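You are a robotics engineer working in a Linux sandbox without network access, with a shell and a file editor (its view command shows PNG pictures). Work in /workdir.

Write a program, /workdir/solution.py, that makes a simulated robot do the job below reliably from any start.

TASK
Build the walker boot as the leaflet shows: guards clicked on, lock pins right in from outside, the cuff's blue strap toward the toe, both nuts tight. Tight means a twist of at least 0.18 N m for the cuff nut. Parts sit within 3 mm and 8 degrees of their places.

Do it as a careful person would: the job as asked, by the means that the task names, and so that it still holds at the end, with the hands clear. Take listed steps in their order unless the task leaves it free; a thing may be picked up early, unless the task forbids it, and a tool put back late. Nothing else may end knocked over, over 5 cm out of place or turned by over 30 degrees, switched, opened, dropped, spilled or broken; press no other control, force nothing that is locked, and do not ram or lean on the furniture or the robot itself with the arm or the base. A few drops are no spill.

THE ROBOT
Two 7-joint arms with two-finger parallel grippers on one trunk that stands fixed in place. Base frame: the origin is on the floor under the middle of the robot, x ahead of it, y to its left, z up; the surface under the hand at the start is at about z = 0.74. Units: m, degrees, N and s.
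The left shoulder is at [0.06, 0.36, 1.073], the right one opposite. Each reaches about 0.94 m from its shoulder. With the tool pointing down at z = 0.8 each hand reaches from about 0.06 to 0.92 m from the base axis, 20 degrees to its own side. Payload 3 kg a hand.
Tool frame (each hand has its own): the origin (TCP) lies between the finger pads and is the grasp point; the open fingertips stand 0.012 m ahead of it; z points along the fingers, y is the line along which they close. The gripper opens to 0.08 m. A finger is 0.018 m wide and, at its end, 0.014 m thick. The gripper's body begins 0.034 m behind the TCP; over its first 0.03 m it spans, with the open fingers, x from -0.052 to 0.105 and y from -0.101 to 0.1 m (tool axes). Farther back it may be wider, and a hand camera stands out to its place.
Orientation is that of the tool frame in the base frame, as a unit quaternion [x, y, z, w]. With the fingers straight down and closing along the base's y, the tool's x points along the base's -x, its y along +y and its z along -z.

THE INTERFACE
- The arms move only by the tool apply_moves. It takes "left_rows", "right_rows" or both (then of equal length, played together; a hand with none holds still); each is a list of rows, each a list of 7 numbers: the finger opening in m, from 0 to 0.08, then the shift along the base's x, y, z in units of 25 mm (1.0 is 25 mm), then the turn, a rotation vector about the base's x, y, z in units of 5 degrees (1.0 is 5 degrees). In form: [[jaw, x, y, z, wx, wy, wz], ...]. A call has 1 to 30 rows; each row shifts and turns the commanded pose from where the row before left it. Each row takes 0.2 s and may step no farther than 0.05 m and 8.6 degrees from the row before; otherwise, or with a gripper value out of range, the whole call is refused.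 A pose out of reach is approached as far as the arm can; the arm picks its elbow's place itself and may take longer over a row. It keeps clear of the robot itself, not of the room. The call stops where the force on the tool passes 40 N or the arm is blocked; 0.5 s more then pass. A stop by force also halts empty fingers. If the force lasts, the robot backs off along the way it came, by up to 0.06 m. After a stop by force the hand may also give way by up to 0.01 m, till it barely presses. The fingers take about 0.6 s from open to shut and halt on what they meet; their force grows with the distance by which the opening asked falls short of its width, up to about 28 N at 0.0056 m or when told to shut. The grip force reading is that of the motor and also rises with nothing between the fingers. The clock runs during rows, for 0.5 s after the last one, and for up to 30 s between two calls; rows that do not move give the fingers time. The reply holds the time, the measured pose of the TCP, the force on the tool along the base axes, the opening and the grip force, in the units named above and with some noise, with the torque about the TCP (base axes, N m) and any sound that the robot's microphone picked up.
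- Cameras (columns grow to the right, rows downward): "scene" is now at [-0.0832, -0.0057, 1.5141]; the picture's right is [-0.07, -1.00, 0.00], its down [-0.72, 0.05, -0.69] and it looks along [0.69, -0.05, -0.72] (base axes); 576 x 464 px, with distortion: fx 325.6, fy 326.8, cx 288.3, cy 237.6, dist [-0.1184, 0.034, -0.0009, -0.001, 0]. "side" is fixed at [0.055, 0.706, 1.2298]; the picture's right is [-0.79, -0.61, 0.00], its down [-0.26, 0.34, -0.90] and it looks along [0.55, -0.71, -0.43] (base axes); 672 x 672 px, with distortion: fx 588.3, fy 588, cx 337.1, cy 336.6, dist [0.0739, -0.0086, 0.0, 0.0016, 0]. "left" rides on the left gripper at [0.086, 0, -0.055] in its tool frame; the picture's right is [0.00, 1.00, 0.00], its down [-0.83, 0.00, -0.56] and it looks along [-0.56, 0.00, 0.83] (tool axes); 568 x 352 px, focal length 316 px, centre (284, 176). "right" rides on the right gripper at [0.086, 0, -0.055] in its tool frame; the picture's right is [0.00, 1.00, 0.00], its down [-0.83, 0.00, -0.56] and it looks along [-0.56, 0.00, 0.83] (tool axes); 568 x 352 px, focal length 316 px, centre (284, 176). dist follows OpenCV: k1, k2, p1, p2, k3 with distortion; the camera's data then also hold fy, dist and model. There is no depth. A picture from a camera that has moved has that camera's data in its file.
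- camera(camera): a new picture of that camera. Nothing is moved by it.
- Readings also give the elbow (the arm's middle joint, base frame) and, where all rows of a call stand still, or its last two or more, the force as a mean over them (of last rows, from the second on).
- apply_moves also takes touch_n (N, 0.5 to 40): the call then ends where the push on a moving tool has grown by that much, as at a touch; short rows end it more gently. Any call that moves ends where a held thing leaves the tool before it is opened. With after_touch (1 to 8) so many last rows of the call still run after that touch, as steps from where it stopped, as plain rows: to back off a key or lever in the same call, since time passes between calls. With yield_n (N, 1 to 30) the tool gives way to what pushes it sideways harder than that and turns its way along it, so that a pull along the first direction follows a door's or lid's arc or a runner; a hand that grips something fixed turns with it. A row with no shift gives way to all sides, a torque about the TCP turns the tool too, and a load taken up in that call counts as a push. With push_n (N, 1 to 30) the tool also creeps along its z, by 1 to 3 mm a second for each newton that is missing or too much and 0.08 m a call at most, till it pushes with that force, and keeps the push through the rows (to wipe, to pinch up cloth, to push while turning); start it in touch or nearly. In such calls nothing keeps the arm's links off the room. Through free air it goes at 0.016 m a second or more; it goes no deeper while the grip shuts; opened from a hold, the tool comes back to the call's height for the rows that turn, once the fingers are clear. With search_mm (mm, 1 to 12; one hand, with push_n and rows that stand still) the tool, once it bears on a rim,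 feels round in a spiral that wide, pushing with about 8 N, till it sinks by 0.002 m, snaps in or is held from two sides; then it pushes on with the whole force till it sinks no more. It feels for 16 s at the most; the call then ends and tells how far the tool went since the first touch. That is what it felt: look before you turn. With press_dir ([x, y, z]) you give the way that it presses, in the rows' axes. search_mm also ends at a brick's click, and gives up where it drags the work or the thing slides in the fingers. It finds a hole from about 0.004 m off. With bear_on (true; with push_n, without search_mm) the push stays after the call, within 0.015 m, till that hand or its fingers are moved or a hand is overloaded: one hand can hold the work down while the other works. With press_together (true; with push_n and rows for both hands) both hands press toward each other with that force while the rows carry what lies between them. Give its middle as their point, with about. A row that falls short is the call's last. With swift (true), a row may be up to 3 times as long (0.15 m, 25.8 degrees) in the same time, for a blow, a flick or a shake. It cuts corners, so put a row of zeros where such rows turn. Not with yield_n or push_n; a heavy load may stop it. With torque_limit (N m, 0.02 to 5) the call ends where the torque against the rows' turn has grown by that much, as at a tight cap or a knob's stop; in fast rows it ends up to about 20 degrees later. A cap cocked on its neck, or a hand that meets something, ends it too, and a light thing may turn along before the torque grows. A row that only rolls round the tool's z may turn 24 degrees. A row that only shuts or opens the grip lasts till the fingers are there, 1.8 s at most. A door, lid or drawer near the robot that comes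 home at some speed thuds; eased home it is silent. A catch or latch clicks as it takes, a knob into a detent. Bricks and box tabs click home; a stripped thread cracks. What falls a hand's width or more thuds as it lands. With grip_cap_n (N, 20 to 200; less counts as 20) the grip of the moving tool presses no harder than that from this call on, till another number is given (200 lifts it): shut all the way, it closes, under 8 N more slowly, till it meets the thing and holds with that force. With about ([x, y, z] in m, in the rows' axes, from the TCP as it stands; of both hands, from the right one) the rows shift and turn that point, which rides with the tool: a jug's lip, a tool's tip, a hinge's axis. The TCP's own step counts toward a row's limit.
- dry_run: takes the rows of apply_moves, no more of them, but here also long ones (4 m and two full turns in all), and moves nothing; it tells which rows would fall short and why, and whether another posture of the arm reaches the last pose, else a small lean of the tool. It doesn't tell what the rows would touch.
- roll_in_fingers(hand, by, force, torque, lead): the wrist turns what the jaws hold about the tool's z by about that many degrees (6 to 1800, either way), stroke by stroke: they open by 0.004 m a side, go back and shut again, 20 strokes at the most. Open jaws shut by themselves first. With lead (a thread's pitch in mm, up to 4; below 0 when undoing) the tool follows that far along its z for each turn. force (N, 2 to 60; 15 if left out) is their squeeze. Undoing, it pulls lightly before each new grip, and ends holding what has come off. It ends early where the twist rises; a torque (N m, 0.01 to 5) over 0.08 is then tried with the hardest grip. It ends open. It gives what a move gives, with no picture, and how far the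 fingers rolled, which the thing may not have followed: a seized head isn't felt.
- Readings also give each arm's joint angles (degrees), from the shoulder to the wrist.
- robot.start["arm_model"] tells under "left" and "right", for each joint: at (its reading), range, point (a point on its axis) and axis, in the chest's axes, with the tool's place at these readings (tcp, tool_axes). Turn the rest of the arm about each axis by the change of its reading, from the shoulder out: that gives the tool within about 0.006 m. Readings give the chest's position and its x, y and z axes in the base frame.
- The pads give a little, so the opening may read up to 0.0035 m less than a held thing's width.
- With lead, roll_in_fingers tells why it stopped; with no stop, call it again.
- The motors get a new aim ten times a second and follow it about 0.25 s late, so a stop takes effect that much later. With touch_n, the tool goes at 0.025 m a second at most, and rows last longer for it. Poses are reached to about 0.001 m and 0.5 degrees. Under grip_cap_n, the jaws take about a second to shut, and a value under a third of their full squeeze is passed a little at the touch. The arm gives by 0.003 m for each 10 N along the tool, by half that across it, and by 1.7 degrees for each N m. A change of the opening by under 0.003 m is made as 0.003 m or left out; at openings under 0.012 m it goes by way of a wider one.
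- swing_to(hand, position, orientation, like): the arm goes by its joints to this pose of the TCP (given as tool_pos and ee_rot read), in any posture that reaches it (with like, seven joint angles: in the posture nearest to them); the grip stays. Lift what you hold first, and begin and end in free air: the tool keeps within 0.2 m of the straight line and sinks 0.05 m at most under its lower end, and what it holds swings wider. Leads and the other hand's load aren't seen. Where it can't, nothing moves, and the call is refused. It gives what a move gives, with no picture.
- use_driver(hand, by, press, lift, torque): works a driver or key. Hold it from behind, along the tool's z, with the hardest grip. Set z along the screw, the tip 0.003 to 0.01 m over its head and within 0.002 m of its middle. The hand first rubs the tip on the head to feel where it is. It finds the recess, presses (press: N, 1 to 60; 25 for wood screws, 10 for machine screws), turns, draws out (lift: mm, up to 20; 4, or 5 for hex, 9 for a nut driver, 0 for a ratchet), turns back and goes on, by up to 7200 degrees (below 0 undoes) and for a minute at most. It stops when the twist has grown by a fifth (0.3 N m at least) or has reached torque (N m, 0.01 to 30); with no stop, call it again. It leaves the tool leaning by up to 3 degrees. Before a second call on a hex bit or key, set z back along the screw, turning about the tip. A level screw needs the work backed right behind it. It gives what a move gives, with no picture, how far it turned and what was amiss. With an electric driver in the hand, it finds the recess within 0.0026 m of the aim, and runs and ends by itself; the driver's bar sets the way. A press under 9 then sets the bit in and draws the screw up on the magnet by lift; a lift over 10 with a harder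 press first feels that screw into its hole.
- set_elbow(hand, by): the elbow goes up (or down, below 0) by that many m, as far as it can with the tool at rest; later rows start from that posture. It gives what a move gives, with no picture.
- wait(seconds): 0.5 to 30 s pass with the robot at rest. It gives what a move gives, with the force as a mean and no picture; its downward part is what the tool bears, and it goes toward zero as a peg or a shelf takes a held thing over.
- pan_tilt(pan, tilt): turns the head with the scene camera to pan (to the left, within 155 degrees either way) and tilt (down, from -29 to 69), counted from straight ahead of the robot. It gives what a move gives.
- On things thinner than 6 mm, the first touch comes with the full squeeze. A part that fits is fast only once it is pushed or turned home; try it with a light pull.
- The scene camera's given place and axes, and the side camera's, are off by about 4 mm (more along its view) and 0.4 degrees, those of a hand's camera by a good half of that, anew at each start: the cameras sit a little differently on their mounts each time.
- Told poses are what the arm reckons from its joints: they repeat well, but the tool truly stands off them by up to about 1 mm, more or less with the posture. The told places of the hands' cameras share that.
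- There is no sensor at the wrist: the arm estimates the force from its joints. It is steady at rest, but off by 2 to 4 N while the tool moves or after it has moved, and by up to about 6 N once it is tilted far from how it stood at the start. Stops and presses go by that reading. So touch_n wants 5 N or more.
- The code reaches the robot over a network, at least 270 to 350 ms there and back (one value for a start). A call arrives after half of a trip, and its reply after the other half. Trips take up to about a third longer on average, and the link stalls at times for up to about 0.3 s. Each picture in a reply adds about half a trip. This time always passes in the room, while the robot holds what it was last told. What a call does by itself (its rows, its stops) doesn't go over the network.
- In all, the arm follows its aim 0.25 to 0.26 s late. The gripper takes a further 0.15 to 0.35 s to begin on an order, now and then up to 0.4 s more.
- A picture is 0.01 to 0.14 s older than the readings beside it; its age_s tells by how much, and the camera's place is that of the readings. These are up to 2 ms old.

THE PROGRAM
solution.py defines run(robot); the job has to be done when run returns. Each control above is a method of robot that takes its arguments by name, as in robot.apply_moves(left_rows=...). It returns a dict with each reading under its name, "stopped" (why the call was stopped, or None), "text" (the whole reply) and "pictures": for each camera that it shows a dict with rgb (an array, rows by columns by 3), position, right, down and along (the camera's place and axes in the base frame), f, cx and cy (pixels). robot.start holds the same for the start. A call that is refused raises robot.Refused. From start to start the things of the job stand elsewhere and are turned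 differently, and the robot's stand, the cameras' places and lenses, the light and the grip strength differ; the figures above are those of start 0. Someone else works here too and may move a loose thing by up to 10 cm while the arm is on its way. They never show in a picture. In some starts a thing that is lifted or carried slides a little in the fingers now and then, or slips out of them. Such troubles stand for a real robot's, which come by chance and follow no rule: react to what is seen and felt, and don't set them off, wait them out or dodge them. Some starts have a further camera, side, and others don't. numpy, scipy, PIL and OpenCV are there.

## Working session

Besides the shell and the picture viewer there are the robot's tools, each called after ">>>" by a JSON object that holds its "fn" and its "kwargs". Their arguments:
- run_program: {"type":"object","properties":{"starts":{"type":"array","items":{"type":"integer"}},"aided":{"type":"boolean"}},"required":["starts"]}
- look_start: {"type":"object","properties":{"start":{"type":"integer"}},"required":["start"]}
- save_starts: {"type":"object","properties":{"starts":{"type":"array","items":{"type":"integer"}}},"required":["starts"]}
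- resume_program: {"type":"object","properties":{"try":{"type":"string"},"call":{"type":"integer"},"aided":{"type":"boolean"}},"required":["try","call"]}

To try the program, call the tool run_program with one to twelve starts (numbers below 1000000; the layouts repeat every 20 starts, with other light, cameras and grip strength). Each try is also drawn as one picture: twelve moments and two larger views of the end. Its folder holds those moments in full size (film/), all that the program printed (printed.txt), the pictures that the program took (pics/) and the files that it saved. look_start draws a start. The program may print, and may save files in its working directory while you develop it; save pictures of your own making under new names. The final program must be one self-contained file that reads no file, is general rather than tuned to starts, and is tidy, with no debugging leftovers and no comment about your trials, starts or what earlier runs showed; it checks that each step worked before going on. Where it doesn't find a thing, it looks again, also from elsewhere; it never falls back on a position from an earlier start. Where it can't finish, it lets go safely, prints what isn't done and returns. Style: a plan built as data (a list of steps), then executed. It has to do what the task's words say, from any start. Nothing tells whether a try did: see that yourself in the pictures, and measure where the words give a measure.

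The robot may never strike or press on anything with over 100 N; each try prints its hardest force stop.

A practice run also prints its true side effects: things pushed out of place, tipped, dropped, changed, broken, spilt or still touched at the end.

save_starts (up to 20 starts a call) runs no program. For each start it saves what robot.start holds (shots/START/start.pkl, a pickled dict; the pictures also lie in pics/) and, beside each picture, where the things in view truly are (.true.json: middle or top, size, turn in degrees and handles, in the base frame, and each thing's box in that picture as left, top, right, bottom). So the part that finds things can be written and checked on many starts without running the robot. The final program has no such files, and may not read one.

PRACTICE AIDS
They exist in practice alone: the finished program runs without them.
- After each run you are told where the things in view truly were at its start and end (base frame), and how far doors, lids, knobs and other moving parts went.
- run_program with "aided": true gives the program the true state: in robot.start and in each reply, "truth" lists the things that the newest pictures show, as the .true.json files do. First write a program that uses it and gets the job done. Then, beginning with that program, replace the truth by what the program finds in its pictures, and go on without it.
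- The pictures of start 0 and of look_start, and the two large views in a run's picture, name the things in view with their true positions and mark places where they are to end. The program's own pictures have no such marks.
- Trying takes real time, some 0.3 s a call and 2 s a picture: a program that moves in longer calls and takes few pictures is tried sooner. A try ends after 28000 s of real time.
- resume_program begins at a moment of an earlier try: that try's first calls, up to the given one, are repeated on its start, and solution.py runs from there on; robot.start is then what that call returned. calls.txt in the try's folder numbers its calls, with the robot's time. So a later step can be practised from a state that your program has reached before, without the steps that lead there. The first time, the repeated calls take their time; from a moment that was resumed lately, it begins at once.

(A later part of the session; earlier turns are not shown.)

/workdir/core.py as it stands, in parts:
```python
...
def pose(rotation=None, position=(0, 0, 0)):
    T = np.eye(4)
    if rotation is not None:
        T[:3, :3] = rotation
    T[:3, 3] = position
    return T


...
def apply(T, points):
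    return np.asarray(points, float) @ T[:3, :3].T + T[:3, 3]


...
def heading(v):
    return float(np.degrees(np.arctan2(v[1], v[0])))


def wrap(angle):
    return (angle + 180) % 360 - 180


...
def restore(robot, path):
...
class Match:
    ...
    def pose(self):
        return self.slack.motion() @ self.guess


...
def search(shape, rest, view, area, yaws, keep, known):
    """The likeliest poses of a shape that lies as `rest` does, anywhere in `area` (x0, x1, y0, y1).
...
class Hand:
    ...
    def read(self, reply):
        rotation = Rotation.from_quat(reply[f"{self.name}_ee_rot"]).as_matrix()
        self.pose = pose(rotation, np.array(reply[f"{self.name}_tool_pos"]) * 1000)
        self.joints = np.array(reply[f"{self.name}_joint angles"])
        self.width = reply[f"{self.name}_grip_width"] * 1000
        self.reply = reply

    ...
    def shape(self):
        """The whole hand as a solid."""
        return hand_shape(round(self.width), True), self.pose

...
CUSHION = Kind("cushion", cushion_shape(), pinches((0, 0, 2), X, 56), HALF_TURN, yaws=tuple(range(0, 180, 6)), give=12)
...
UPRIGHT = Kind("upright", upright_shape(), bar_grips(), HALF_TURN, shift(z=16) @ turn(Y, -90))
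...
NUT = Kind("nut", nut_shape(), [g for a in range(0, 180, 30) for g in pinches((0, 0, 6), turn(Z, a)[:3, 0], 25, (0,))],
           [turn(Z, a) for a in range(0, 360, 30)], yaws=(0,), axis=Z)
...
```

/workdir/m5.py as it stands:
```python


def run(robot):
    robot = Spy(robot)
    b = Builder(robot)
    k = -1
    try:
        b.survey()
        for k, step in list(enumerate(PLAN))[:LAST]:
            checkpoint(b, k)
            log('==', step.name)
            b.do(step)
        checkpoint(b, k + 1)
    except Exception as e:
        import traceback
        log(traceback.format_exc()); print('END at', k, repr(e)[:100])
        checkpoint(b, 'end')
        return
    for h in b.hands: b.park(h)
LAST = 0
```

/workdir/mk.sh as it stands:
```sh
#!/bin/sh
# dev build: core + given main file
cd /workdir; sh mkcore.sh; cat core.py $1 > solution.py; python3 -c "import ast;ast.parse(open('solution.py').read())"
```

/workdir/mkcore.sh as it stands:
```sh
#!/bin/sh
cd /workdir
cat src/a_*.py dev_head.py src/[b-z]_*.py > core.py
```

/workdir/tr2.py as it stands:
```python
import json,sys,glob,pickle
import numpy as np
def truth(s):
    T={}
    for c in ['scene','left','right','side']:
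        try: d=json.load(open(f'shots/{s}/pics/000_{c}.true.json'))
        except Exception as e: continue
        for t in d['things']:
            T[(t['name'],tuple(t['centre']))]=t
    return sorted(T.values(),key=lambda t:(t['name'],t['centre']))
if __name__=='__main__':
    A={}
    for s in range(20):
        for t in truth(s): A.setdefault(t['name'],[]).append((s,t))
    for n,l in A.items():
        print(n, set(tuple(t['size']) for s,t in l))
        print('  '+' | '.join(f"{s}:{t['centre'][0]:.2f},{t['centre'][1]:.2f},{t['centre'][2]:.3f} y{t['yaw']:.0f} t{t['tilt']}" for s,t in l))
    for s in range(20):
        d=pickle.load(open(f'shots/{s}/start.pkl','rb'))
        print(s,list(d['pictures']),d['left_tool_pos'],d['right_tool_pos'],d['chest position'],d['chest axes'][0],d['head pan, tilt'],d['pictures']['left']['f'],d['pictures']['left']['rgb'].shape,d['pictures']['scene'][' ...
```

>>> {"fn": "run_program", "kwargs": {"starts": [21,22,23,24,25,26,27,28,29,30]}}

```text
start 21: the program ran to its end; ended at 127 s after 65 calls; force stops 0; side effects: none; picture: runs/030_start21/film.png
truly, at the start (base frame, m): boot sole middle [0.588, -0.089, 0.773], turned -98.0 degrees; long heel wedge middle [0.476, -0.386, 0.755], turned -89.0 degrees; middle heel wedge middle [0.449, -0.499, 0.755], turned -169.0 degrees; short heel wedge middle [0.485, -0.296, 0.753], turned -89.0 degrees; forefoot cushion middle [0.617, -0.292, 0.753], turned -89.0 degrees; calf cuff middle [0.735, 0.303, 0.768], turned -173.0 degrees; boot upright middle [0.466, 0.283, 0.764], turned -29.0 degrees; lock pin middle [0.459, 0.143, 0.757], turned -93.0 degrees; boot upright middle [0.534, 0.28, 0.764], turned -29.0 degrees; lock pin middle [0.526, 0.14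, 0.757], turned -93.0 degrees; toe guard middle [0.672, -0.406, 0.761], turned 149.0 degrees; heel guard middle [0.58, -0.433, 0.768], turned -89.0 degrees; cuff nut middle [0.609, 0.164, 0.757], turned 177.0 degrees; cuff nut middle [0.664, 0.162, 0.757], turned 177.0 degrees; boot right board middle [0.553, -0.385, 0.744], turned -89.0 degrees; boot left board middle [0.568, 0.242, 0.75], turned -93.0 degrees
truly, at the end (base frame, m): boot sole middle [0.588, -0.089, 0.773], turned -98.0 degrees; long heel wedge middle [0.476, -0.386, 0.755], turned -89.0 degrees; middle heel wedge middle [0.449, -0.499, 0.755], turned -169.0 degrees; short heel wedge middle [0.485, -0.296, 0.753], turned -89.0 degrees; forefoot cushion middle [0.617, -0.292, 0.753], turned -89.0 degrees; calf cuff middle [0.735, 0.303, 0.768], turned -173.0 degrees; boot upright middle [0.466, 0.283, 0.764], turned -29.0 degrees; lock pin middle [0.459, 0.143, 0.757], turned -93.0 degrees; boot upright middle [0.534, 0.28, 0.764], turned -29.0 degrees; lock pin middle [0.526, 0.14, 0.757], turned -93.0 degrees; toe guard middle [0.672, -0.406, 0.761], turned 149.0 degrees; heel guard middle [0.58, -0.433, 0.768], turned -89.0 degrees; cuff nut middle [0.609, 0.164, 0.757], turned 177.0 degrees; cuff nut middle [0.664, 0.162, 0.757], turned 177.0 degrees; boot right board middle [0.553, -0.385, 0.744], turned -89.0 degrees; boot left board middle [0.568, 0.242, 0.75], turned -93.0 degrees

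start 22: the program ran to its end; ended at 129 s after 67 calls; force stops 0; side effects: none; picture: runs/030_start22/film.png
truly, at the start (base frame, m): boot sole middle [0.475, 0.054, 0.773], turned -110.0 degrees; long heel wedge middle [0.401, -0.283, 0.755], turned -95.0 degrees; middle heel wedge middle [0.358, -0.396, 0.755], turned 118.0 degrees; short heel wedge middle [0.418, -0.195, 0.753], turned -95.0 degrees; forefoot cushion middle [0.55, -0.204, 0.753], turned -95.0 degrees; calf cuff middle [0.532, 0.449, 0.77], turned -11.0 degrees; boot upright middle [0.337, 0.41, 0.764], turned -34.0 degrees; lock pin middle [0.335, 0.27, 0.757], turned -91.0 degrees; boot upright middle [0.405, 0.409, 0.764], turned -34.0 degrees; lock pin middle [0.403, 0.269, 0.757], turned -91.0 degrees; toe guard middle [0.576, -0.346, 0.761], turned -95.0 degrees; heel guard middle [0.499, -0.34, 0.768], turned -95.0 degrees; cuff nut middle [0.484, 0.296, 0.757], turned 179.0 degrees; cuff nut middle [0.539, 0.295, 0.757], turned 179.0 degrees; boot left board middle [0.44, 0.372, 0.75], turned -91.0 degrees; boot right board middle [0.478, -0.29, 0.744], turned -95.0 degrees
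truly, at the end (base frame, m): boot sole middle [0.475, 0.054, 0.773], turned -110.0 degrees; long heel wedge middle [0.401, -0.283, 0.755], turned -95.0 degrees; middle heel wedge middle [0.358, -0.396, 0.755], turned 118.0 degrees; short heel wedge middle [0.418, -0.195, 0.753], turned -95.0 degrees; forefoot cushion middle [0.55, -0.204, 0.753], turned -95.0 degrees; calf cuff middle [0.532, 0.449, 0.77], turned -11.0 degrees; boot upright middle [0.337, 0.41, 0.764], turned -34.0 degrees; lock pin middle [0.335, 0.27, 0.757], turned -91.0 degrees; boot upright middle [0.405, 0.409, 0.764], turned -34.0 degrees; lock pin middle [0.403, 0.269, 0.757], turned -91.0 degrees; toe guard middle [0.576, -0.346, 0.761], turned -95.0 degrees; heel guard middle [0.499, -0.34, 0.768], turned -95.0 degrees; cuff nut middle [0.484, 0.296, 0.757], turned 179.0 degrees; cuff nut middle [0.539, 0.295, 0.757], turned 179.0 degrees; boot left board middle [0.44, 0.372, 0.75], turned -91.0 degrees; boot right board middle [0.478, -0.29, 0.744], turned -95.0 degrees

start 23: the program ran to its end; ended at 125 s after 65 calls; force stops 0; side effects: none; picture: runs/030_start23/film.png
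truly, at the start (base frame, m): boot sole middle [0.594, -0.077, 0.773], turned -88.0 degrees; long heel wedge middle [0.554, -0.353, 0.755], turned -86.0 degrees; middle heel wedge middle [0.549, -0.48, 0.755], turned -6.0 degrees; short heel wedge middle [0.558, -0.262, 0.753], turned -86.0 degrees; forefoot cushion middle [0.689, -0.251, 0.753], turned -86.0 degrees; calf cuff middle [0.746, 0.312, 0.77], turned 72.0 degrees; boot upright middle [0.535, 0.326, 0.764], turned -50.0 degrees; lock pin middle [0.495, 0.192, 0.757], turned -107.0 degrees; boot upright middle [0.601, 0.307, 0.764], turned -50.0 degrees; lock pin middle [0.561, 0.173, 0.757], turned -107.0 degrees; toe guard middle [0.737, -0.388, 0.761], turned -86.0 degrees; heel guard middle [0.66, -0.393, 0.768], turned -86.0 degrees; cuff nut middle [0.646, 0.177, 0.757], turned 163.0 degrees; cuff nut middle [0.699, 0.161, 0.757], turned 163.0 degrees; boot right board middle [0.631, -0.347, 0.744], turned -86.0 degrees; boot left board middle [0.625, 0.262, 0.75], turned -107.0 degrees
truly, at the end (base frame, m): boot sole middle [0.594, -0.077, 0.773], turned -88.0 degrees; long heel wedge middle [0.554, -0.353, 0.755], turned -86.0 degrees; middle heel wedge middle [0.549, -0.48, 0.755], turned -6.0 degrees; short heel wedge middle [0.558, -0.262, 0.753], turned -86.0 degrees; forefoot cushion middle [0.689, -0.251, 0.753], turned -86.0 degrees; calf cuff middle [0.746, 0.312, 0.77], turned 72.0 degrees; boot upright middle [0.535, 0.326, 0.764], turned -50.0 degrees; lock pin middle [0.495, 0.192, 0.757], turned -107.0 degrees; boot upright middle [0.601, 0.307, 0.764], turned -50.0 degrees; lock pin middle [0.561, 0.173, 0.757], turned -107.0 degrees; toe guard middle [0.737, -0.388, 0.761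], turned -86.0 degrees; heel guard middle [0.66, -0.393, 0.768], turned -86.0 degrees; cuff nut middle [0.646, 0.177, 0.757], turned 163.0 degrees; cuff nut middle [0.699, 0.161, 0.757], turned 163.0 degrees; boot right board middle [0.631, -0.347, 0.744], turned -86.0 degrees; boot left board middle [0.625, 0.262, 0.75], turned -107.0 degrees

start 24: the program ran to its end; ended at 123 s after 65 calls; force stops 0; side effects: none; picture: runs/030_start24/film.png
truly, at the start (base frame, m): boot sole middle [0.573, -0.127, 0.773], turned -70.0 degrees; long heel wedge middle [0.423, -0.514, 0.755], turned -47.0 degrees; middle heel wedge middle [0.505, -0.618, 0.755], turned 112.0 degrees; short heel wedge middle [0.493, -0.397, 0.753], turned -88.0 degrees; forefoot cushion middle [0.625, -0.391, 0.753], turned -88.0 degrees; calf cuff middle [0.714, 0.231, 0.769], turned -164.0 degrees; boot upright middle [0.468, 0.194, 0.764], turned -37.0 degrees; lock pin middle [0.455, 0.055, 0.757], turned -96.0 degrees; boot upright middle [0.536, 0.188, 0.764], turned -37.0 degrees; lock pin middle [0.523, 0.048, 0.757], turned -96.0 degrees; toe guard middle [0.654, -0.533, 0.761], turned 86.0 degrees; heel guard middle [0.591, -0.532, 0.768], turned -88.0 degrees; cuff nut middle [0.606, 0.069, 0.757], turned 174.0 degrees; cuff nut middle [0.661, 0.064, 0.757], turned 174.0 degrees; boot left board middle [0.569, 0.148, 0.75], turned -96.0 degrees; boot leaflet middle [0.877, -0.199, 0.873], turned -90.0 degrees
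truly, at the end (base frame, m): boot sole middle [0.573, -0.127, 0.773], turned -70.0 degrees; long heel wedge middle [0.423, -0.514, 0.755], turned -47.0 degrees; middle heel wedge middle [0.505, -0.618, 0.755], turned 112.0 degrees; short heel wedge middle [0.493, -0.397, 0.753], turned -88.0 degrees; forefoot cushion middle [0.625, -0.391, 0.753], turned -88.0 degrees; calf cuff middle [0.714, 0.231, 0.769], turned -164.0 degrees; boot upright middle [0.468, 0.194, 0.764], turned -37.0 degrees; lock pin middle [0.455, 0.055, 0.757], turned -96.0 degrees; boot upright middle [0.536, 0.188, 0.764], turned -37.0 degrees; lock pin middle [0.523, 0.048, 0.757], turned -96.0 degrees; toe guard middle [0.654, -0.533, 0.761], turned 86.0 degrees; heel guard middle [0.591, -0.532, 0.768], turned -88.0 degrees; cuff nut middle [0.606, 0.069, 0.757], turned 174.0 degrees; cuff nut middle [0.661, 0.064, 0.757], turned 174.0 degrees; boot right board middle [0.563, -0.485, 0.744], turned -88.0 degrees

start 25: the program ran to its end; ended at 127 s after 67 calls; force stops 0; side effects: none; picture: runs/030_start25/film.png
truly, at the start (base frame, m): boot sole middle [0.539, -0.05, 0.773], turned -90.0 degrees; long heel wedge middle [0.49, -0.338, 0.755], turned -89.0 degrees; middle heel wedge middle [0.445, -0.467, 0.755], turned 152.0 degrees; short heel wedge middle [0.5, -0.248, 0.753], turned -89.0 degrees; forefoot cushion middle [0.632, -0.245, 0.753], turned -89.0 degrees; calf cuff middle [0.673, 0.398, 0.77], turned 84.0 degrees; boot upright middle [0.47, 0.362, 0.764], turned -37.0 degrees; lock pin middle [0.461, 0.222, 0.757], turned -94.0 degrees; boot upright middle [0.538, 0.358, 0.764], turned -37.0 degrees; lock pin middle [0.529, 0.218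, 0.757], turned -94.0 degrees; toe guard middle [0.665, -0.373, 0.761], turned -89.0 degrees; heel guard middle [0.594, -0.385, 0.768], turned -89.0 degrees; cuff nut middle [0.612, 0.242, 0.757], turned 176.0 degrees; cuff nut middle [0.667, 0.238, 0.757], turned 176.0 degrees; boot left board middle [0.572, 0.319, 0.75], turned -94.0 degrees; boot leaflet middle [0.885, -0.085, 0.873], turned -77.0 degrees
truly, at the end (base frame, m): boot sole middle [0.539, -0.05, 0.773], turned -90.0 degrees; long heel wedge middle [0.49, -0.338, 0.755], turned -89.0 degrees; middle heel wedge middle [0.445, -0.467, 0.755], turned 152.0 degrees; short heel wedge middle [0.5, -0.248, 0.753], turned -89.0 degrees; forefoot cushion middle [0.632, -0.245, 0.753], turned -89.0 degrees; calf cuff middle [0.673, 0.398, 0.77], turned 84.0 degrees; boot upright middle [0.47, 0.362, 0.764], turned -37.0 degrees; lock pin middle [0.461, 0.222, 0.757], turned -94.0 degrees; boot upright middle [0.538, 0.358, 0.764], turned -37.0 degrees; lock pin middle [0.529, 0.218, 0.757], turned -94.0 degrees; toe guard middle [0.665, -0.373, 0.761], turned -89.0 degrees; heel guard middle [0.594, -0.385, 0.768], turned -89.0 degrees; cuff nut middle [0.612, 0.242, 0.757], turned 176.0 degrees; cuff nut middle [0.667, 0.238, 0.757], turned 176.0 degrees; boot right board middle [0.567, -0.338, 0.744], turned -89.0 degrees; boot left board middle [0.572, 0.319, 0.75], turned -94.0 degrees

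start 26: the program ran to its end; ended at 124 s after 67 calls; force stops 0; side effects: none; picture: runs/030_start26/film.png
truly, at the start (base frame, m): boot sole middle [0.483, -0.093, 0.773], turned -80.0 degrees; long heel wedge middle [0.446, -0.404, 0.755], turned -85.0 degrees; middle heel wedge middle [0.473, -0.542, 0.754], turned -4.0 degrees; short heel wedge middle [0.448, -0.313, 0.753], turned -85.0 degrees; forefoot cushion middle [0.579, -0.299, 0.753], turned -85.0 degrees; calf cuff middle [0.604, 0.33, 0.77], turned -158.0 degrees; boot upright middle [0.387, 0.253, 0.764], turned -31.0 degrees; lock pin middle [0.396, 0.113, 0.757], turned -86.0 degrees; boot upright middle [0.455, 0.257, 0.764], turned -31.0 degrees; lock pin middle [0.464, 0.118, 0.757], turned -86.0 degrees; toe guard middle [0.63, -0.435, 0.761], turned -85.0 degrees; heel guard middle [0.553, -0.442, 0.768], turned -85.0 degrees; cuff nut middle [0.543, 0.152, 0.757], turned -176.0 degrees; cuff nut middle [0.598, 0.155, 0.757], turned -176.0 degrees; boot left board middle [0.493, 0.224, 0.75], turned -86.0 degrees; boot right board middle [0.523, -0.397, 0.744], turned -85.0 degrees
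truly, at the end (base frame, m): boot sole middle [0.483, -0.093, 0.773], turned -80.0 degrees; long heel wedge middle [0.446, -0.404, 0.755], turned -85.0 degrees; middle heel wedge middle [0.473, -0.542, 0.754], turned -4.0 degrees; short heel wedge middle [0.448, -0.313, 0.753], turned -85.0 degrees; forefoot cushion middle [0.579, -0.299, 0.753], turned -85.0 degrees; calf cuff middle [0.604, 0.33, 0.77], turned -158.0 degrees; boot upright middle [0.387, 0.253, 0.764], turned -31.0 degrees; lock pin middle [0.396, 0.113, 0.757], turned -86.0 degrees; boot upright middle [0.455, 0.257, 0.764], turned -31.0 degrees; lock pin middle [0.464, 0.118, 0.757], turned -86.0 degrees; toe guard middle [0.63, -0.435, 0.761], turned -85.0 degrees; heel guard middle [0.553, -0.442, 0.768], turned -85.0 degrees; cuff nut middle [0.543, 0.152, 0.757], turned -176.0 degrees; cuff nut middle [0.598, 0.155, 0.757], turned -176.0 degrees; boot right board middle [0.523, -0.397, 0.744], turned -85.0 degrees; boot left board middle [0.493, 0.224, 0.75], turned -86.0 degrees

start 27: the program ran to its end; ended at 127 s after 68 calls; force stops 0; side effects: none; picture: runs/030_start27/film.png
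truly, at the start (base frame, m): boot sole middle [0.538, -0.168, 0.773], turned -110.0 degrees; long heel wedge middle [0.431, -0.448, 0.755], turned -88.0 degrees; middle heel wedge middle [0.404, -0.538, 0.755], turned -73.0 degrees; short heel wedge middle [0.438, -0.358, 0.753], turned -88.0 degrees; forefoot cushion middle [0.57, -0.351, 0.753], turned -88.0 degrees; calf cuff middle [0.67, 0.252, 0.768], turned -64.0 degrees; boot upright middle [0.403, 0.214, 0.764], turned -25.0 degrees; lock pin middle [0.404, 0.074, 0.757], turned -89.0 degrees; boot upright middle [0.471, 0.215, 0.764], turned -25.0 degrees; lock pin middle [0.472, 0.075, 0.757], turned -89.0 degrees; toe guard middle [0.613, -0.49, 0.761], turned -88.0 degrees; heel guard middle [0.536, -0.492, 0.768], turned -88.0 degrees; cuff nut middle [0.553, 0.105, 0.757], turned -179.0 degrees; cuff nut middle [0.608, 0.105, 0.757], turned -179.0 degrees; boot right board middle [0.508, -0.445, 0.744], turned -88.0 degrees; boot left board middle [0.507, 0.179, 0.75], turned -89.0 degrees
truly, at the end (base frame, m): boot sole middle [0.538, -0.168, 0.773], turned -110.0 degrees; long heel wedge middle [0.431, -0.448, 0.755], turned -88.0 degrees; middle heel wedge middle [0.404, -0.538, 0.755], turned -73.0 degrees; short heel wedge middle [0.438, -0.358, 0.753], turned -88.0 degrees; forefoot cushion middle [0.57, -0.351, 0.753], turned -88.0 degrees; calf cuff middle [0.67, 0.252, 0.768], turned -64.0 degrees; boot upright middle [0.403, 0.214, 0.764], turned -25.0 degrees; lock pin middle [0.404, 0.074, 0.757], turned -89.0 degrees; boot upright middle [0.471, 0.215, 0.764], turned -25.0 degrees; lock pin middle [0.472, 0.075, 0.757], turned -89.0 degrees; toe guard middle [0.613, -0.49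, 0.761], turned -88.0 degrees; heel guard middle [0.536, -0.492, 0.768], turned -88.0 degrees; cuff nut middle [0.553, 0.105, 0.757], turned -179.0 degrees; cuff nut middle [0.608, 0.105, 0.757], turned -179.0 degrees; boot right board middle [0.508, -0.445, 0.744], turned -88.0 degrees; boot left board middle [0.507, 0.179, 0.75], turned -89.0 degrees

start 28: the program ran to its end; ended at 130 s after 67 calls; force stops 0; side effects: none; picture: runs/030_start28/film.png
truly, at the start (base frame, m): boot sole middle [0.496, -0.113, 0.773], turned -117.0 degrees; long heel wedge middle [0.425, -0.4, 0.755], turned 73.0 degrees; middle heel wedge middle [0.658, -0.527, 0.754], turned -97.0 degrees; short heel wedge middle [0.447, -0.313, 0.753], turned -89.0 degrees; forefoot cushion middle [0.579, -0.308, 0.753], turned -89.0 degrees; calf cuff middle [0.665, 0.292, 0.768], turned -29.0 degrees; boot upright middle [0.406, 0.265, 0.764], turned -30.0 degrees; lock pin middle [0.402, 0.125, 0.757], turned -92.0 degrees; boot upright middle [0.474, 0.263, 0.764], turned -30.0 degrees; lock pin middle [0.47, 0.123, 0.757], turned -92.0 degrees; toe guard middle [0.632, -0.416, 0.761], turned -51.0 degrees; heel guard middle [0.543, -0.449, 0.768], turned -89.0 degrees; cuff nut middle [0.552, 0.15, 0.757], turned 178.0 degrees; cuff nut middle [0.607, 0.148, 0.757], turned 178.0 degrees; boot leaflet middle [0.806, -0.05, 0.873], turned -98.0 degrees; boot left board middle [0.509, 0.226, 0.75], turned -92.0 degrees
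truly, at the end (base frame, m): boot sole middle [0.496, -0.113, 0.773], turned -117.0 degrees; long heel wedge middle [0.425, -0.4, 0.755], turned 73.0 degrees; middle heel wedge middle [0.658, -0.527, 0.754], turned -97.0 degrees; short heel wedge middle [0.447, -0.313, 0.753], turned -89.0 degrees; forefoot cushion middle [0.579, -0.308, 0.753], turned -89.0 degrees; calf cuff middle [0.665, 0.292, 0.768], turned -29.0 degrees; boot upright middle [0.406, 0.265, 0.764], turned -30.0 degrees; lock pin middle [0.402, 0.125, 0.757], turned -92.0 degrees; boot upright middle [0.474, 0.263, 0.764], turned -30.0 degrees; lock pin middle [0.47, 0.123, 0.757], turned -92.0 degrees; toe guard middle [0.632, -0.416, 0.761], turned -51.0 degrees; heel guard middle [0.543, -0.449, 0.768], turned -89.0 degrees; cuff nut middle [0.552, 0.15, 0.757], turned 178.0 degrees; cuff nut middle [0.607, 0.148, 0.757], turned 178.0 degrees; boot right board middle [0.516, -0.401, 0.744], turned -89.0 degrees; boot left board middle [0.509, 0.226, 0.75], turned -92.0 degrees

start 29: the program ran to its end; ended at 125 s after 68 calls; force stops 0; side effects: none; picture: runs/030_start29/film.png
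truly, at the start (base frame, m): boot sole middle [0.556, -0.182, 0.773], turned -96.0 degrees; long heel wedge middle [0.508, -0.483, 0.755], turned -96.0 degrees; middle heel wedge middle [0.492, -0.595, 0.755], turned 149.0 degrees; short heel wedge middle [0.528, -0.395, 0.753], turned -96.0 degrees; forefoot cushion middle [0.659, -0.407, 0.753], turned -96.0 degrees; calf cuff middle [0.671, 0.201, 0.77], turned 163.0 degrees; boot upright middle [0.459, 0.209, 0.764], turned -43.0 degrees; lock pin middle [0.433, 0.071, 0.757], turned -101.0 degrees; boot upright middle [0.526, 0.196, 0.764], turned -43.0 degrees; lock pin middle [0.5, 0.058, 0.757], turned -101.0 degrees; toe guard middle [0.682, -0.55, 0.761], turned -96.0 degrees; heel guard middle [0.605, -0.542, 0.768], turned -96.0 degrees; cuff nut middle [0.585, 0.072, 0.757], turned 169.0 degrees; cuff nut middle [0.639, 0.061, 0.757], turned 169.0 degrees; boot left board middle [0.555, 0.154, 0.75], turned -101.0 degrees; boot right board middle [0.585, -0.492, 0.744], turned -96.0 degrees
truly, at the end (base frame, m): boot sole middle [0.556, -0.182, 0.773], turned -96.0 degrees; long heel wedge middle [0.508, -0.483, 0.755], turned -96.0 degrees; middle heel wedge middle [0.492, -0.595, 0.755], turned 149.0 degrees; short heel wedge middle [0.528, -0.395, 0.753], turned -96.0 degrees; forefoot cushion middle [0.659, -0.407, 0.753], turned -96.0 degrees; calf cuff middle [0.671, 0.201, 0.77], turned 163.0 degrees; boot upright middle [0.459, 0.209, 0.764], turned -43.0 degrees; lock pin middle [0.433, 0.071, 0.757], turned -101.0 degrees; boot upright middle [0.526, 0.196, 0.764], turned -43.0 degrees; lock pin middle [0.5, 0.058, 0.757], turned -101.0 degrees; toe guard middle [0.682, -0.55,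 0.761], turned -96.0 degrees; heel guard middle [0.605, -0.542, 0.768], turned -96.0 degrees; cuff nut middle [0.585, 0.072, 0.757], turned 169.0 degrees; cuff nut middle [0.639, 0.061, 0.757], turned 169.0 degrees; boot right board middle [0.585, -0.492, 0.744], turned -96.0 degrees

start 30: the program ran to its end; ended at 129 s after 67 calls; force stops 0; side effects: none; picture: runs/030_start30/film.png
truly, at the start (base frame, m): boot sole middle [0.52, 0.037, 0.773], turned -90.0 degrees; long heel wedge middle [0.485, -0.309, 0.755], turned -84.0 degrees; middle heel wedge middle [0.44, -0.44, 0.754], turned 167.0 degrees; short heel wedge middle [0.485, -0.218, 0.753], turned -84.0 degrees; forefoot cushion middle [0.616, -0.202, 0.753], turned -84.0 degrees; calf cuff middle [0.667, 0.421, 0.77], turned 176.0 degrees; boot upright middle [0.438, 0.398, 0.764], turned -28.0 degrees; lock pin middle [0.445, 0.259, 0.757], turned -87.0 degrees; boot upright middle [0.506, 0.402, 0.764], turned -28.0 degrees; lock pin middle [0.513, 0.262, 0.757], turned -87.0 degrees; toe guard middle [0.669, -0.336, 0.761], turned -84.0 degrees; heel guard middle [0.593, -0.345, 0.768], turned -84.0 degrees; cuff nut middle [0.592, 0.295, 0.757], turned -177.0 degrees; cuff nut middle [0.647, 0.297, 0.757], turned -177.0 degrees; boot left board middle [0.544, 0.367, 0.75], turned -87.0 degrees; boot right board middle [0.562, -0.3, 0.744], turned -84.0 degrees
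truly, at the end (base frame, m): boot sole middle [0.52, 0.037, 0.773], turned -90.0 degrees; long heel wedge middle [0.485, -0.309, 0.755], turned -84.0 degrees; middle heel wedge middle [0.44, -0.44, 0.754], turned 167.0 degrees; short heel wedge middle [0.485, -0.218, 0.753], turned -84.0 degrees; forefoot cushion middle [0.616, -0.202, 0.753], turned -84.0 degrees; calf cuff middle [0.667, 0.421, 0.77], turned 176.0 degrees; boot upright middle [0.438, 0.398, 0.764], turned -28.0 degrees; lock pin middle [0.445, 0.259, 0.757], turned -87.0 degrees; boot upright middle [0.506, 0.402, 0.764], turned -28.0 degrees; lock pin middle [0.513, 0.262, 0.757], turned -87.0 degrees; toe guard middle [0.669, -0.336, 0.761], turned -84.0 degrees; heel guard middle [0.593, -0.345, 0.768], turned -84.0 degrees; cuff nut middle [0.592, 0.295, 0.757], turned -177.0 degrees; cuff nut middle [0.647, 0.297, 0.757], turned -177.0 degrees; boot left board middle [0.544, 0.367, 0.75], turned -87.0 degrees; boot right board middle [0.562, -0.3, 0.744], turned -84.0 degrees
```

```bash
cd /workdir && cat > ev.py <<'E'
"""ev.py state.pkl... : survey errors against the truth"""
import sys,re
exec(open('/workdir/core.py').read())
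log = lambda *a: None
from tr2 import truth
class R: pass
NAMES={'sole':'boot sole','long wedge':'long heel wedge','middle wedge':'middle heel wedge','short wedge':'short heel wedge','cushion':'forefoot cushion','heel guard':'heel guard','toe guard':'toe guard','cuff':'calf cuff','upright':'boot upright','nut':'cuff nut','lock pin':'lock pin'}
def errors(b,s):
    tr=truth(s%20); out=[]
    for p in b.parts:
        c=[t for t in tr if t['name']==NAMES.get(p.kind.name)]
        if not c: continue
        m=apply(p.pose,p.kind.shape.middle); t=min(c,key=lambda t:np.linalg.norm(np.array(t['centre'])*1000-m))
        d=np.linalg.norm(np.array(t['centre'])*1000-m); y=wrap(heading(p.pose[:3,0])-t['yaw'])
        if p.kind in (UPRIGHT,NUT): y=0
        if p.kind is CUSHION: y=wrap(2*y)/2
        if d>3 or abs(y)>3 or p.lost: out.append(f'{p.kind.name} {d:.0f}mm {y:.0f}deg'+' lost'*p.lost)
    return out
if __name__=='__main__':
  for f in sys.argv[1:]:
    s=int(re.search(r'start(\d+)',f)[1]); b=restore(R(),f); print(s,len(b.parts),errors(b,s))
E
python3 ev.py runs/030_start*/state_0.pkl; grep -h "!!\|Error\|checkpoint" runs/030_start*/o.txt; grep -h mount runs/030_start*/o.txt | cut -c1-150
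```

```text
21 15 ['sole 4mm -0deg']
22 15 ['sole 4mm -0deg', 'heel guard 3mm 1deg']
23 15 ['sole 3mm 0deg']
24 15 ['sole 4mm -0deg']
25 15 ['sole 3mm -0deg']
26 15 ['sole 3mm 0deg']
27 15 ['sole 3mm 0deg']
28 15 ['sole 3mm 0deg']
29 15 ['sole 3mm 0deg']
30 15 ['sole 4mm 0deg']
## checkpoint 0 call 61 sim 118 real 162 in calls 154
## checkpoint 0 call 63 sim 120 real 169 in calls 161
## checkpoint 0 call 61 sim 116 real 165 in calls 157
## checkpoint 0 call 61 sim 114 real 166 in calls 159
## checkpoint 0 call 63 sim 118 real 171 in calls 164
## checkpoint 0 call 63 sim 115 real 173 in calls 165
## checkpoint 0 call 64 sim 118 real 175 in calls 167
## checkpoint 0 call 63 sim 122 real 173 in calls 165
## checkpoint 0 call 64 sim 117 real 171 in calls 163
## checkpoint 0 call 63 sim 120 real 169 in calls 162
mount left [ 0.92  0.31 -0.89 -0.07  0.07  0.16] [0.91, 0.93, 0.86, 0.93, 0.93, 0.79, 0.68, 0.88]
mount right [ 0.53 -3.25  2.27  0.19 -0.07  0.06] [0.9, 0.91, 0.88, 0.91, 0.91, 0.91, 0.9, 0.84, 0.88]
mount left [-4.78 -1.58 -5.99  0.14  0.15  0.08] [0.85, 0.89, 0.88, 0.9, 0.85, 0.9, 0.91, 0.77, 0.85]
mount right [ 0.58 -0.68 -0.82 -0.19 -0.13 -0.13] [0.76, 0.64, 0.36, 0.84, 0.86, 0.86, 0.89, 0.82, 0.84]
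mount left [ 1.33 -2.68 -0.47  0.07 -0.15 -0.05] [0.9, 0.85, 0.86, 0.92, 0.92, 0.9, 0.86, 0.87]
mount right [ 0.5   0.48  5.33 -0.03  0.12 -0.02] [0.88, 0.91, 0.87, 0.94, 0.9, 0.91, 0.91, 0.73, 0.9]
mount left [-1.11  1.64 -0.86 -0.02 -0.09 -0.  ] [0.84, 0.89, 0.81, 0.93, 0.93, 0.89, 0.91, 0.89]
mount right [ 2.75  1.95 -4.31  0.12  0.15  0.01] [0.87, 0.9, 0.79, 0.94, 0.91, 0.92, 0.92, 0.87, 0.88]
mount left [ 0.88 -1.24  0.88 -0.41  0.13 -0.16] [0.92, 0.91, 0.87, 0.95, 0.92, 0.92, 0.89, 0.0, 0.89]
mount right [ 0.54 -0.73 -0.4  -0.26  0.29  0.25] [0.89, 0.93, 0.88, 0.91, 0.92, 0.94, 0.89, 0.83, 0.91]
mount left [ 1.53 -2.14 -0.48  0.06 -0.25  0.11] [0.89, 0.85, 0.85, 0.93, 0.89, 0.91, 0.82, 0.82, 0.83]
mount right [ 1.61 -1.29  7.13 -0.09  0.06  0.37] [0.87, 0.92, 0.87, 0.86, 0.89, 0.92, 0.94, 0.78, 0.9]
mount left [ 1.21 -3.    4.38 -0.31 -0.07  0.14] [0.9, 0.9, 0.86, 0.91, 0.92, 0.84, 0.5, 0.86]
mount right [ 1.48 -0.6   0.11 -0.18 -0.09 -0.18] [0.8, 0.81, 0.75, 0.84, 0.79, 0.79, 0.8, 0.7, 0.79]
mount left [ 3.04 -1.69  0.06 -0.07 -0.08 -0.32] [0.88, 0.91, 0.87, 0.94, 0.93, 0.9, 0.8, 0.7, 0.88]
mount right [ 1.69  1.67  0.14  0.14 -0.15 -0.01] [0.73, 0.81, 0.85, 0.87, 0.76, 0.89, 0.85, 0.8, 0.8]
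mount left [ 0.24 -0.24 -3.53 -0.17  0.07  0.09] [0.86, 0.83, 0.86, 0.79, 0.87, 0.83, 0.72, 0.81]
mount right [ 0.01 -2.92  3.43 -0.29 -0.16 -0.09] [0.92, 0.93, 0.89, 0.95, 0.92, 0.94, 0.82, 0.9, 0.89]
mount left [-2.61 -2.23 -0.49 -0.01 -0.06  0.11] [0.86, 0.9, 0.85, 0.92, 0.9, 0.9, 0.87, 0.8, 0.88]
mount right [-2.47  1.27  4.56  0.01 -0.05  0.1 ] [0.87, 0.91, 0.89, 0.92, 0.93, 0.92, 0.91, 0.88, 0.9]
```

```bash
cd /workdir && sed -i "s/if d>3 or/if d>(5 if p.kind is SOLE else 3.5) or/" ev.py && sed -i 's/^LAST = 0/LAST = 13/' m5.py && sh mk.sh m5.py
```

```text
(no output)
```

>>> {"fn": "run_program", "kwargs": {"starts": [31,32,33,34]}}

```text
start 31: the program ran to its end; ended at 323 s after 161 calls; force stops 0; side effects: none; picture: runs/031_start31/film.png
truly, at the start (base frame, m): boot sole middle [0.437, -0.116, 0.773], turned -107.0 degrees; long heel wedge middle [0.407, -0.395, 0.755], turned -89.0 degrees; middle heel wedge middle [0.427, -0.535, 0.754], turned 45.0 degrees; short heel wedge middle [0.415, -0.305, 0.753], turned -89.0 degrees; forefoot cushion middle [0.547, -0.301, 0.753], turned -89.0 degrees; calf cuff middle [0.61, 0.278, 0.771], turned -109.0 degrees; boot upright middle [0.364, 0.278, 0.764], turned -47.0 degrees; lock pin middle [0.334, 0.141, 0.757], turned -102.0 degrees; boot upright middle [0.43, 0.264, 0.764], turned -47.0 degrees; lock pin middle [0.401, 0.127, 0.757], turned -102.0 degrees; toe guard middle [0.585, -0.404, 0.761], turned 74.0 degrees; heel guard middle [0.51, -0.442, 0.768], turned -89.0 degrees; cuff nut middle [0.486, 0.138, 0.757], turned 168.0 degrees; cuff nut middle [0.54, 0.126, 0.757], turned 168.0 degrees; boot right board middle [0.484, -0.394, 0.744], turned -89.0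 degrees; boot leaflet middle [0.759, -0.132, 0.873], turned -96.0 degrees
truly, at the end (base frame, m): boot sole middle [0.437, -0.116, 0.773], turned -107.0 degrees; long heel wedge middle [0.511, -0.14, 0.775], turned -107.0 degrees; middle heel wedge middle [0.518, -0.143, 0.786], turned -107.0 degrees; short heel wedge middle [0.415, -0.305, 0.753], turned -89.0 degrees; forefoot cushion middle [0.389, -0.102, 0.773], turned -108.0 degrees; calf cuff middle [0.61, 0.278, 0.771], turned -109.0 degrees; boot upright middle [0.364, 0.278, 0.764], turned -47.0 degrees; lock pin middle [0.334, 0.141, 0.757], turned -102.0 degrees; boot upright middle [0.43, 0.264, 0.764], turned -47.0 degrees; lock pin middle [0.401, 0.127, 0.757], turned -102.0 degrees; toe guard middle [0.585, -0.404, 0.761], turned 74.0 degrees; heel guard middle [0.51, -0.442, 0.768], turned -89.0 degrees; cuff nut middle [0.486, 0.138, 0.757], turned 168.0 degrees; cuff nut middle [0.54, 0.126, 0.757], turned 168.0 degrees; boot left board middle [0.458, 0.221, 0.75], turned -102.0 degrees; boot right board middle [0.484, -0.394, 0.744], turned -89.0 degrees
short wedge: the left hand finds no free way
short wedge: the left hand finds no free way
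short wedge: the left hand finds no free way
short wedge: the left hand finds no free way
short wedge: the left hand finds no free way
short wedge: the left hand finds no free way
short wedge: the left hand finds no free way
short wedge: the left hand finds no free way
END at 3 Hopeless('the short wedge would not go on')

start 32: the program ran to its end; ended at 123 s after 64 calls; force stops 0; side effects: none; picture: runs/031_start32/film.png
truly, at the start (base frame, m): boot sole middle [0.538, -0.184, 0.773], turned -100.0 degrees; long heel wedge middle [0.436, -0.469, 0.755], turned 99.0 degrees; middle heel wedge middle [0.421, -0.628, 0.754], turned 179.0 degrees; short heel wedge middle [0.486, -0.391, 0.753], turned -89.0 degrees; forefoot cushion middle [0.654, -0.417, 0.753], turned 76.0 degrees; calf cuff middle [0.647, 0.185, 0.77], turned 19.0 degrees; boot upright middle [0.439, 0.157, 0.764], turned -45.0 degrees; lock pin middle [0.417, 0.019, 0.757], turned -99.0 degrees; boot upright middle [0.507, 0.146, 0.764], turned -45.0 degrees; lock pin middle [0.485, 0.008, 0.757], turned -99.0 degrees; toe guard middle [0.658, -0.527, 0.761], turned -89.0 degrees; heel guard middle [0.581, -0.528, 0.768], turned -89.0 degrees; cuff nut middle [0.569, 0.024, 0.757], turned 171.0 degrees; cuff nut middle [0.623, 0.015, 0.757], turned 171.0 degrees; boot right board middle [0.554, -0.48, 0.744], turned -89.0 degrees; boot left board middle [0.536, 0.105, 0.75], turned -99.0 degrees
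truly, at the end (base frame, m): boot sole middle [0.538, -0.184, 0.773], turned -100.0 degrees; long heel wedge middle [0.436, -0.469, 0.755], turned 99.0 degrees; middle heel wedge middle [0.421, -0.628, 0.754], turned 179.0 degrees; short heel wedge middle [0.486, -0.391, 0.753], turned -89.0 degrees; forefoot cushion middle [0.654, -0.417, 0.753], turned 76.0 degrees; calf cuff middle [0.647, 0.185, 0.77], turned 19.0 degrees; boot upright middle [0.439, 0.157, 0.764], turned -45.0 degrees; lock pin middle [0.417, 0.019, 0.757], turned -99.0 degrees; boot upright middle [0.507, 0.146, 0.764], turned -45.0 degrees; lock pin middle [0.485, 0.008, 0.757], turned -99.0 degrees; toe guard middle [0.658, -0.527, 0.761], turned -89.0 degrees; heel guard middle [0.581, -0.528, 0.768], turned -89.0 degrees; cuff nut middle [0.569, 0.024, 0.757], turned 171.0 degrees; cuff nut middle [0.623, 0.015, 0.757], turned 171.0 degrees; boot right board middle [0.554, -0.48, 0.744], turned -89.0 degrees
END at 0 Hopeless('no hand can take the long wedge as it lies')

start 33: the program ran to its end; ended at 754 s after 405 calls; force stops 0; side effects: none; picture: runs/031_start33/film.png
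truly, at the start (base frame, m): boot sole middle [0.624, 0.069, 0.773], turned -73.0 degrees; long heel wedge middle [0.538, -0.295, 0.755], turned -90.0 degrees; middle heel wedge middle [0.517, -0.391, 0.755], turned 130.0 degrees; short heel wedge middle [0.548, -0.205, 0.753], turned -90.0 degrees; forefoot cushion middle [0.68, -0.203, 0.753], turned -90.0 degrees; calf cuff middle [0.727, 0.444, 0.77], turned -108.0 degrees; boot upright middle [0.518, 0.426, 0.764], turned -51.0 degrees; lock pin middle [0.483, 0.291, 0.757], turned -104.0 degrees; boot upright middle [0.584, 0.41, 0.764], turned -51.0 degrees; lock pin middle [0.549, 0.274, 0.757], turned -104.0 degrees; toe guard middle [0.718, -0.343, 0.761], turned -90.0 degrees; heel guard middle [0.641, -0.343, 0.768], turned -90.0 degrees; cuff nut middle [0.635, 0.282, 0.757], turned 166.0 degrees; cuff nut middle [0.688, 0.268, 0.757], turned 166.0 degrees; boot left board middle [0.61, 0.366, 0.75], turned -104.0 degrees; boot leaflet middle [0.915, -0.061, 0.873], turned -92.0 degrees
truly, at the end (base frame, m): boot sole middle [0.626, 0.069, 0.773], turned -72.0 degrees; long heel wedge middle [0.7, 0.093, 0.775], turned -72.0 degrees; middle heel wedge middle [0.707, 0.095, 0.786], turned -73.0 degrees; short heel wedge middle [0.709, 0.095, 0.795], turned -72.0 degrees; forefoot cushion middle [0.578, 0.054, 0.773], turned -73.0 degrees; calf cuff middle [0.727, 0.444, 0.77], turned -108.0 degrees; boot upright middle [0.716, 0.039, 0.857], turned -73.0 degrees; lock pin middle [0.483, 0.291, 0.757], turned -104.0 degrees; boot upright middle [0.682, 0.146, 0.857], turned -73.0 degrees; lock pin middle [0.678, 0.16, 0.789], turned -73.0 degrees; toe guard middle [0.513, 0.034, 0.781], turned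 -72.0 degrees; heel guard middle [0.744, 0.107, 0.788], turned -72.0 degrees; cuff nut middle [0.635, 0.282, 0.757], turned 166.0 degrees; cuff nut middle [0.688, 0.268, 0.757], turned 166.0 degrees; boot left board middle [0.61, 0.366, 0.75], turned -104.0 degrees; boot leaflet middle [0.915, -0.061, 0.873], turned -92.0 degrees
cushion: the cushion has slid too far in the fingers
cushion: the cushion does not sit right
END at 8 Hopeless("the left hand can't get at the side of the boot")

start 34: the program ran to its end; ended at 150 s after 79 calls; force stops 0; side effects: none; picture: runs/031_start34/film.png
truly, at the start (base frame, m): boot sole middle [0.467, -0.083, 0.773], turned -89.0 degrees; long heel wedge middle [0.36, -0.349, 0.755], turned 98.0 degrees; middle heel wedge middle [0.419, -0.473, 0.755], turned 95.0 degrees; short heel wedge middle [0.398, -0.255, 0.753], turned -90.0 degrees; forefoot cushion middle [0.53, -0.253, 0.753], turned -90.0 degrees; calf cuff middle [0.535, 0.367, 0.77], turned 18.0 degrees; boot upright middle [0.343, 0.325, 0.764], turned -28.0 degrees; lock pin middle [0.35, 0.186, 0.757], turned -87.0 degrees; boot upright middle [0.411, 0.329, 0.764], turned -28.0 degrees; lock pin middle [0.418, 0.189, 0.757], turned -87.0 degrees; toe guard middle [0.581, -0.369, 0.761], turned 128.0 degrees; heel guard middle [0.491, -0.393, 0.768], turned -90.0 degrees; cuff nut middle [0.497, 0.222, 0.757], turned -177.0 degrees; cuff nut middle [0.552, 0.225, 0.757], turned -177.0 degrees; boot leaflet middle [0.764, -0.07, 0.873], turned -83.0 degrees; boot left board middle [0.448, 0.295, 0.75], turned -87.0 degrees
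truly, at the end (base frame, m): boot sole middle [0.467, -0.083, 0.773], turned -89.0 degrees; long heel wedge middle [0.36, -0.349, 0.755], turned 98.0 degrees; middle heel wedge middle [0.419, -0.473, 0.755], turned 95.0 degrees; short heel wedge middle [0.398, -0.255, 0.753], turned -90.0 degrees; forefoot cushion middle [0.53, -0.253, 0.753], turned -90.0 degrees; calf cuff middle [0.535, 0.367, 0.77], turned 18.0 degrees; boot upright middle [0.343, 0.325, 0.764], turned -28.0 degrees; lock pin middle [0.35, 0.186, 0.757], turned -87.0 degrees; boot upright middle [0.411, 0.329, 0.764], turned -28.0 degrees; lock pin middle [0.418, 0.189, 0.757], turned -87.0 degrees; toe guard middle [0.581, -0.369, 0.761], turned 128.0 degrees; heel guard middle [0.491, -0.393, 0.768], turned -90.0 degrees; cuff nut middle [0.497, 0.222, 0.757], turned -177.0 degrees; cuff nut middle [0.552, 0.225, 0.757], turned -177.0 degrees; boot right board middle [0.465, -0.345, 0.744], turned -90.0 degrees; boot left board middle [0.448, 0.295, 0.75], turned -87.0 degrees
long wedge: the left hand finds no free way
long wedge: the left hand finds no free way
long wedge: the left hand finds no free way
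long wedge: the left hand finds no free way
long wedge: the left hand finds no free way
long wedge: the left hand finds no free way
long wedge: the left hand finds no free way
long wedge: the left hand finds no free way
END at 0 Hopeless('the long wedge would not go on')
```

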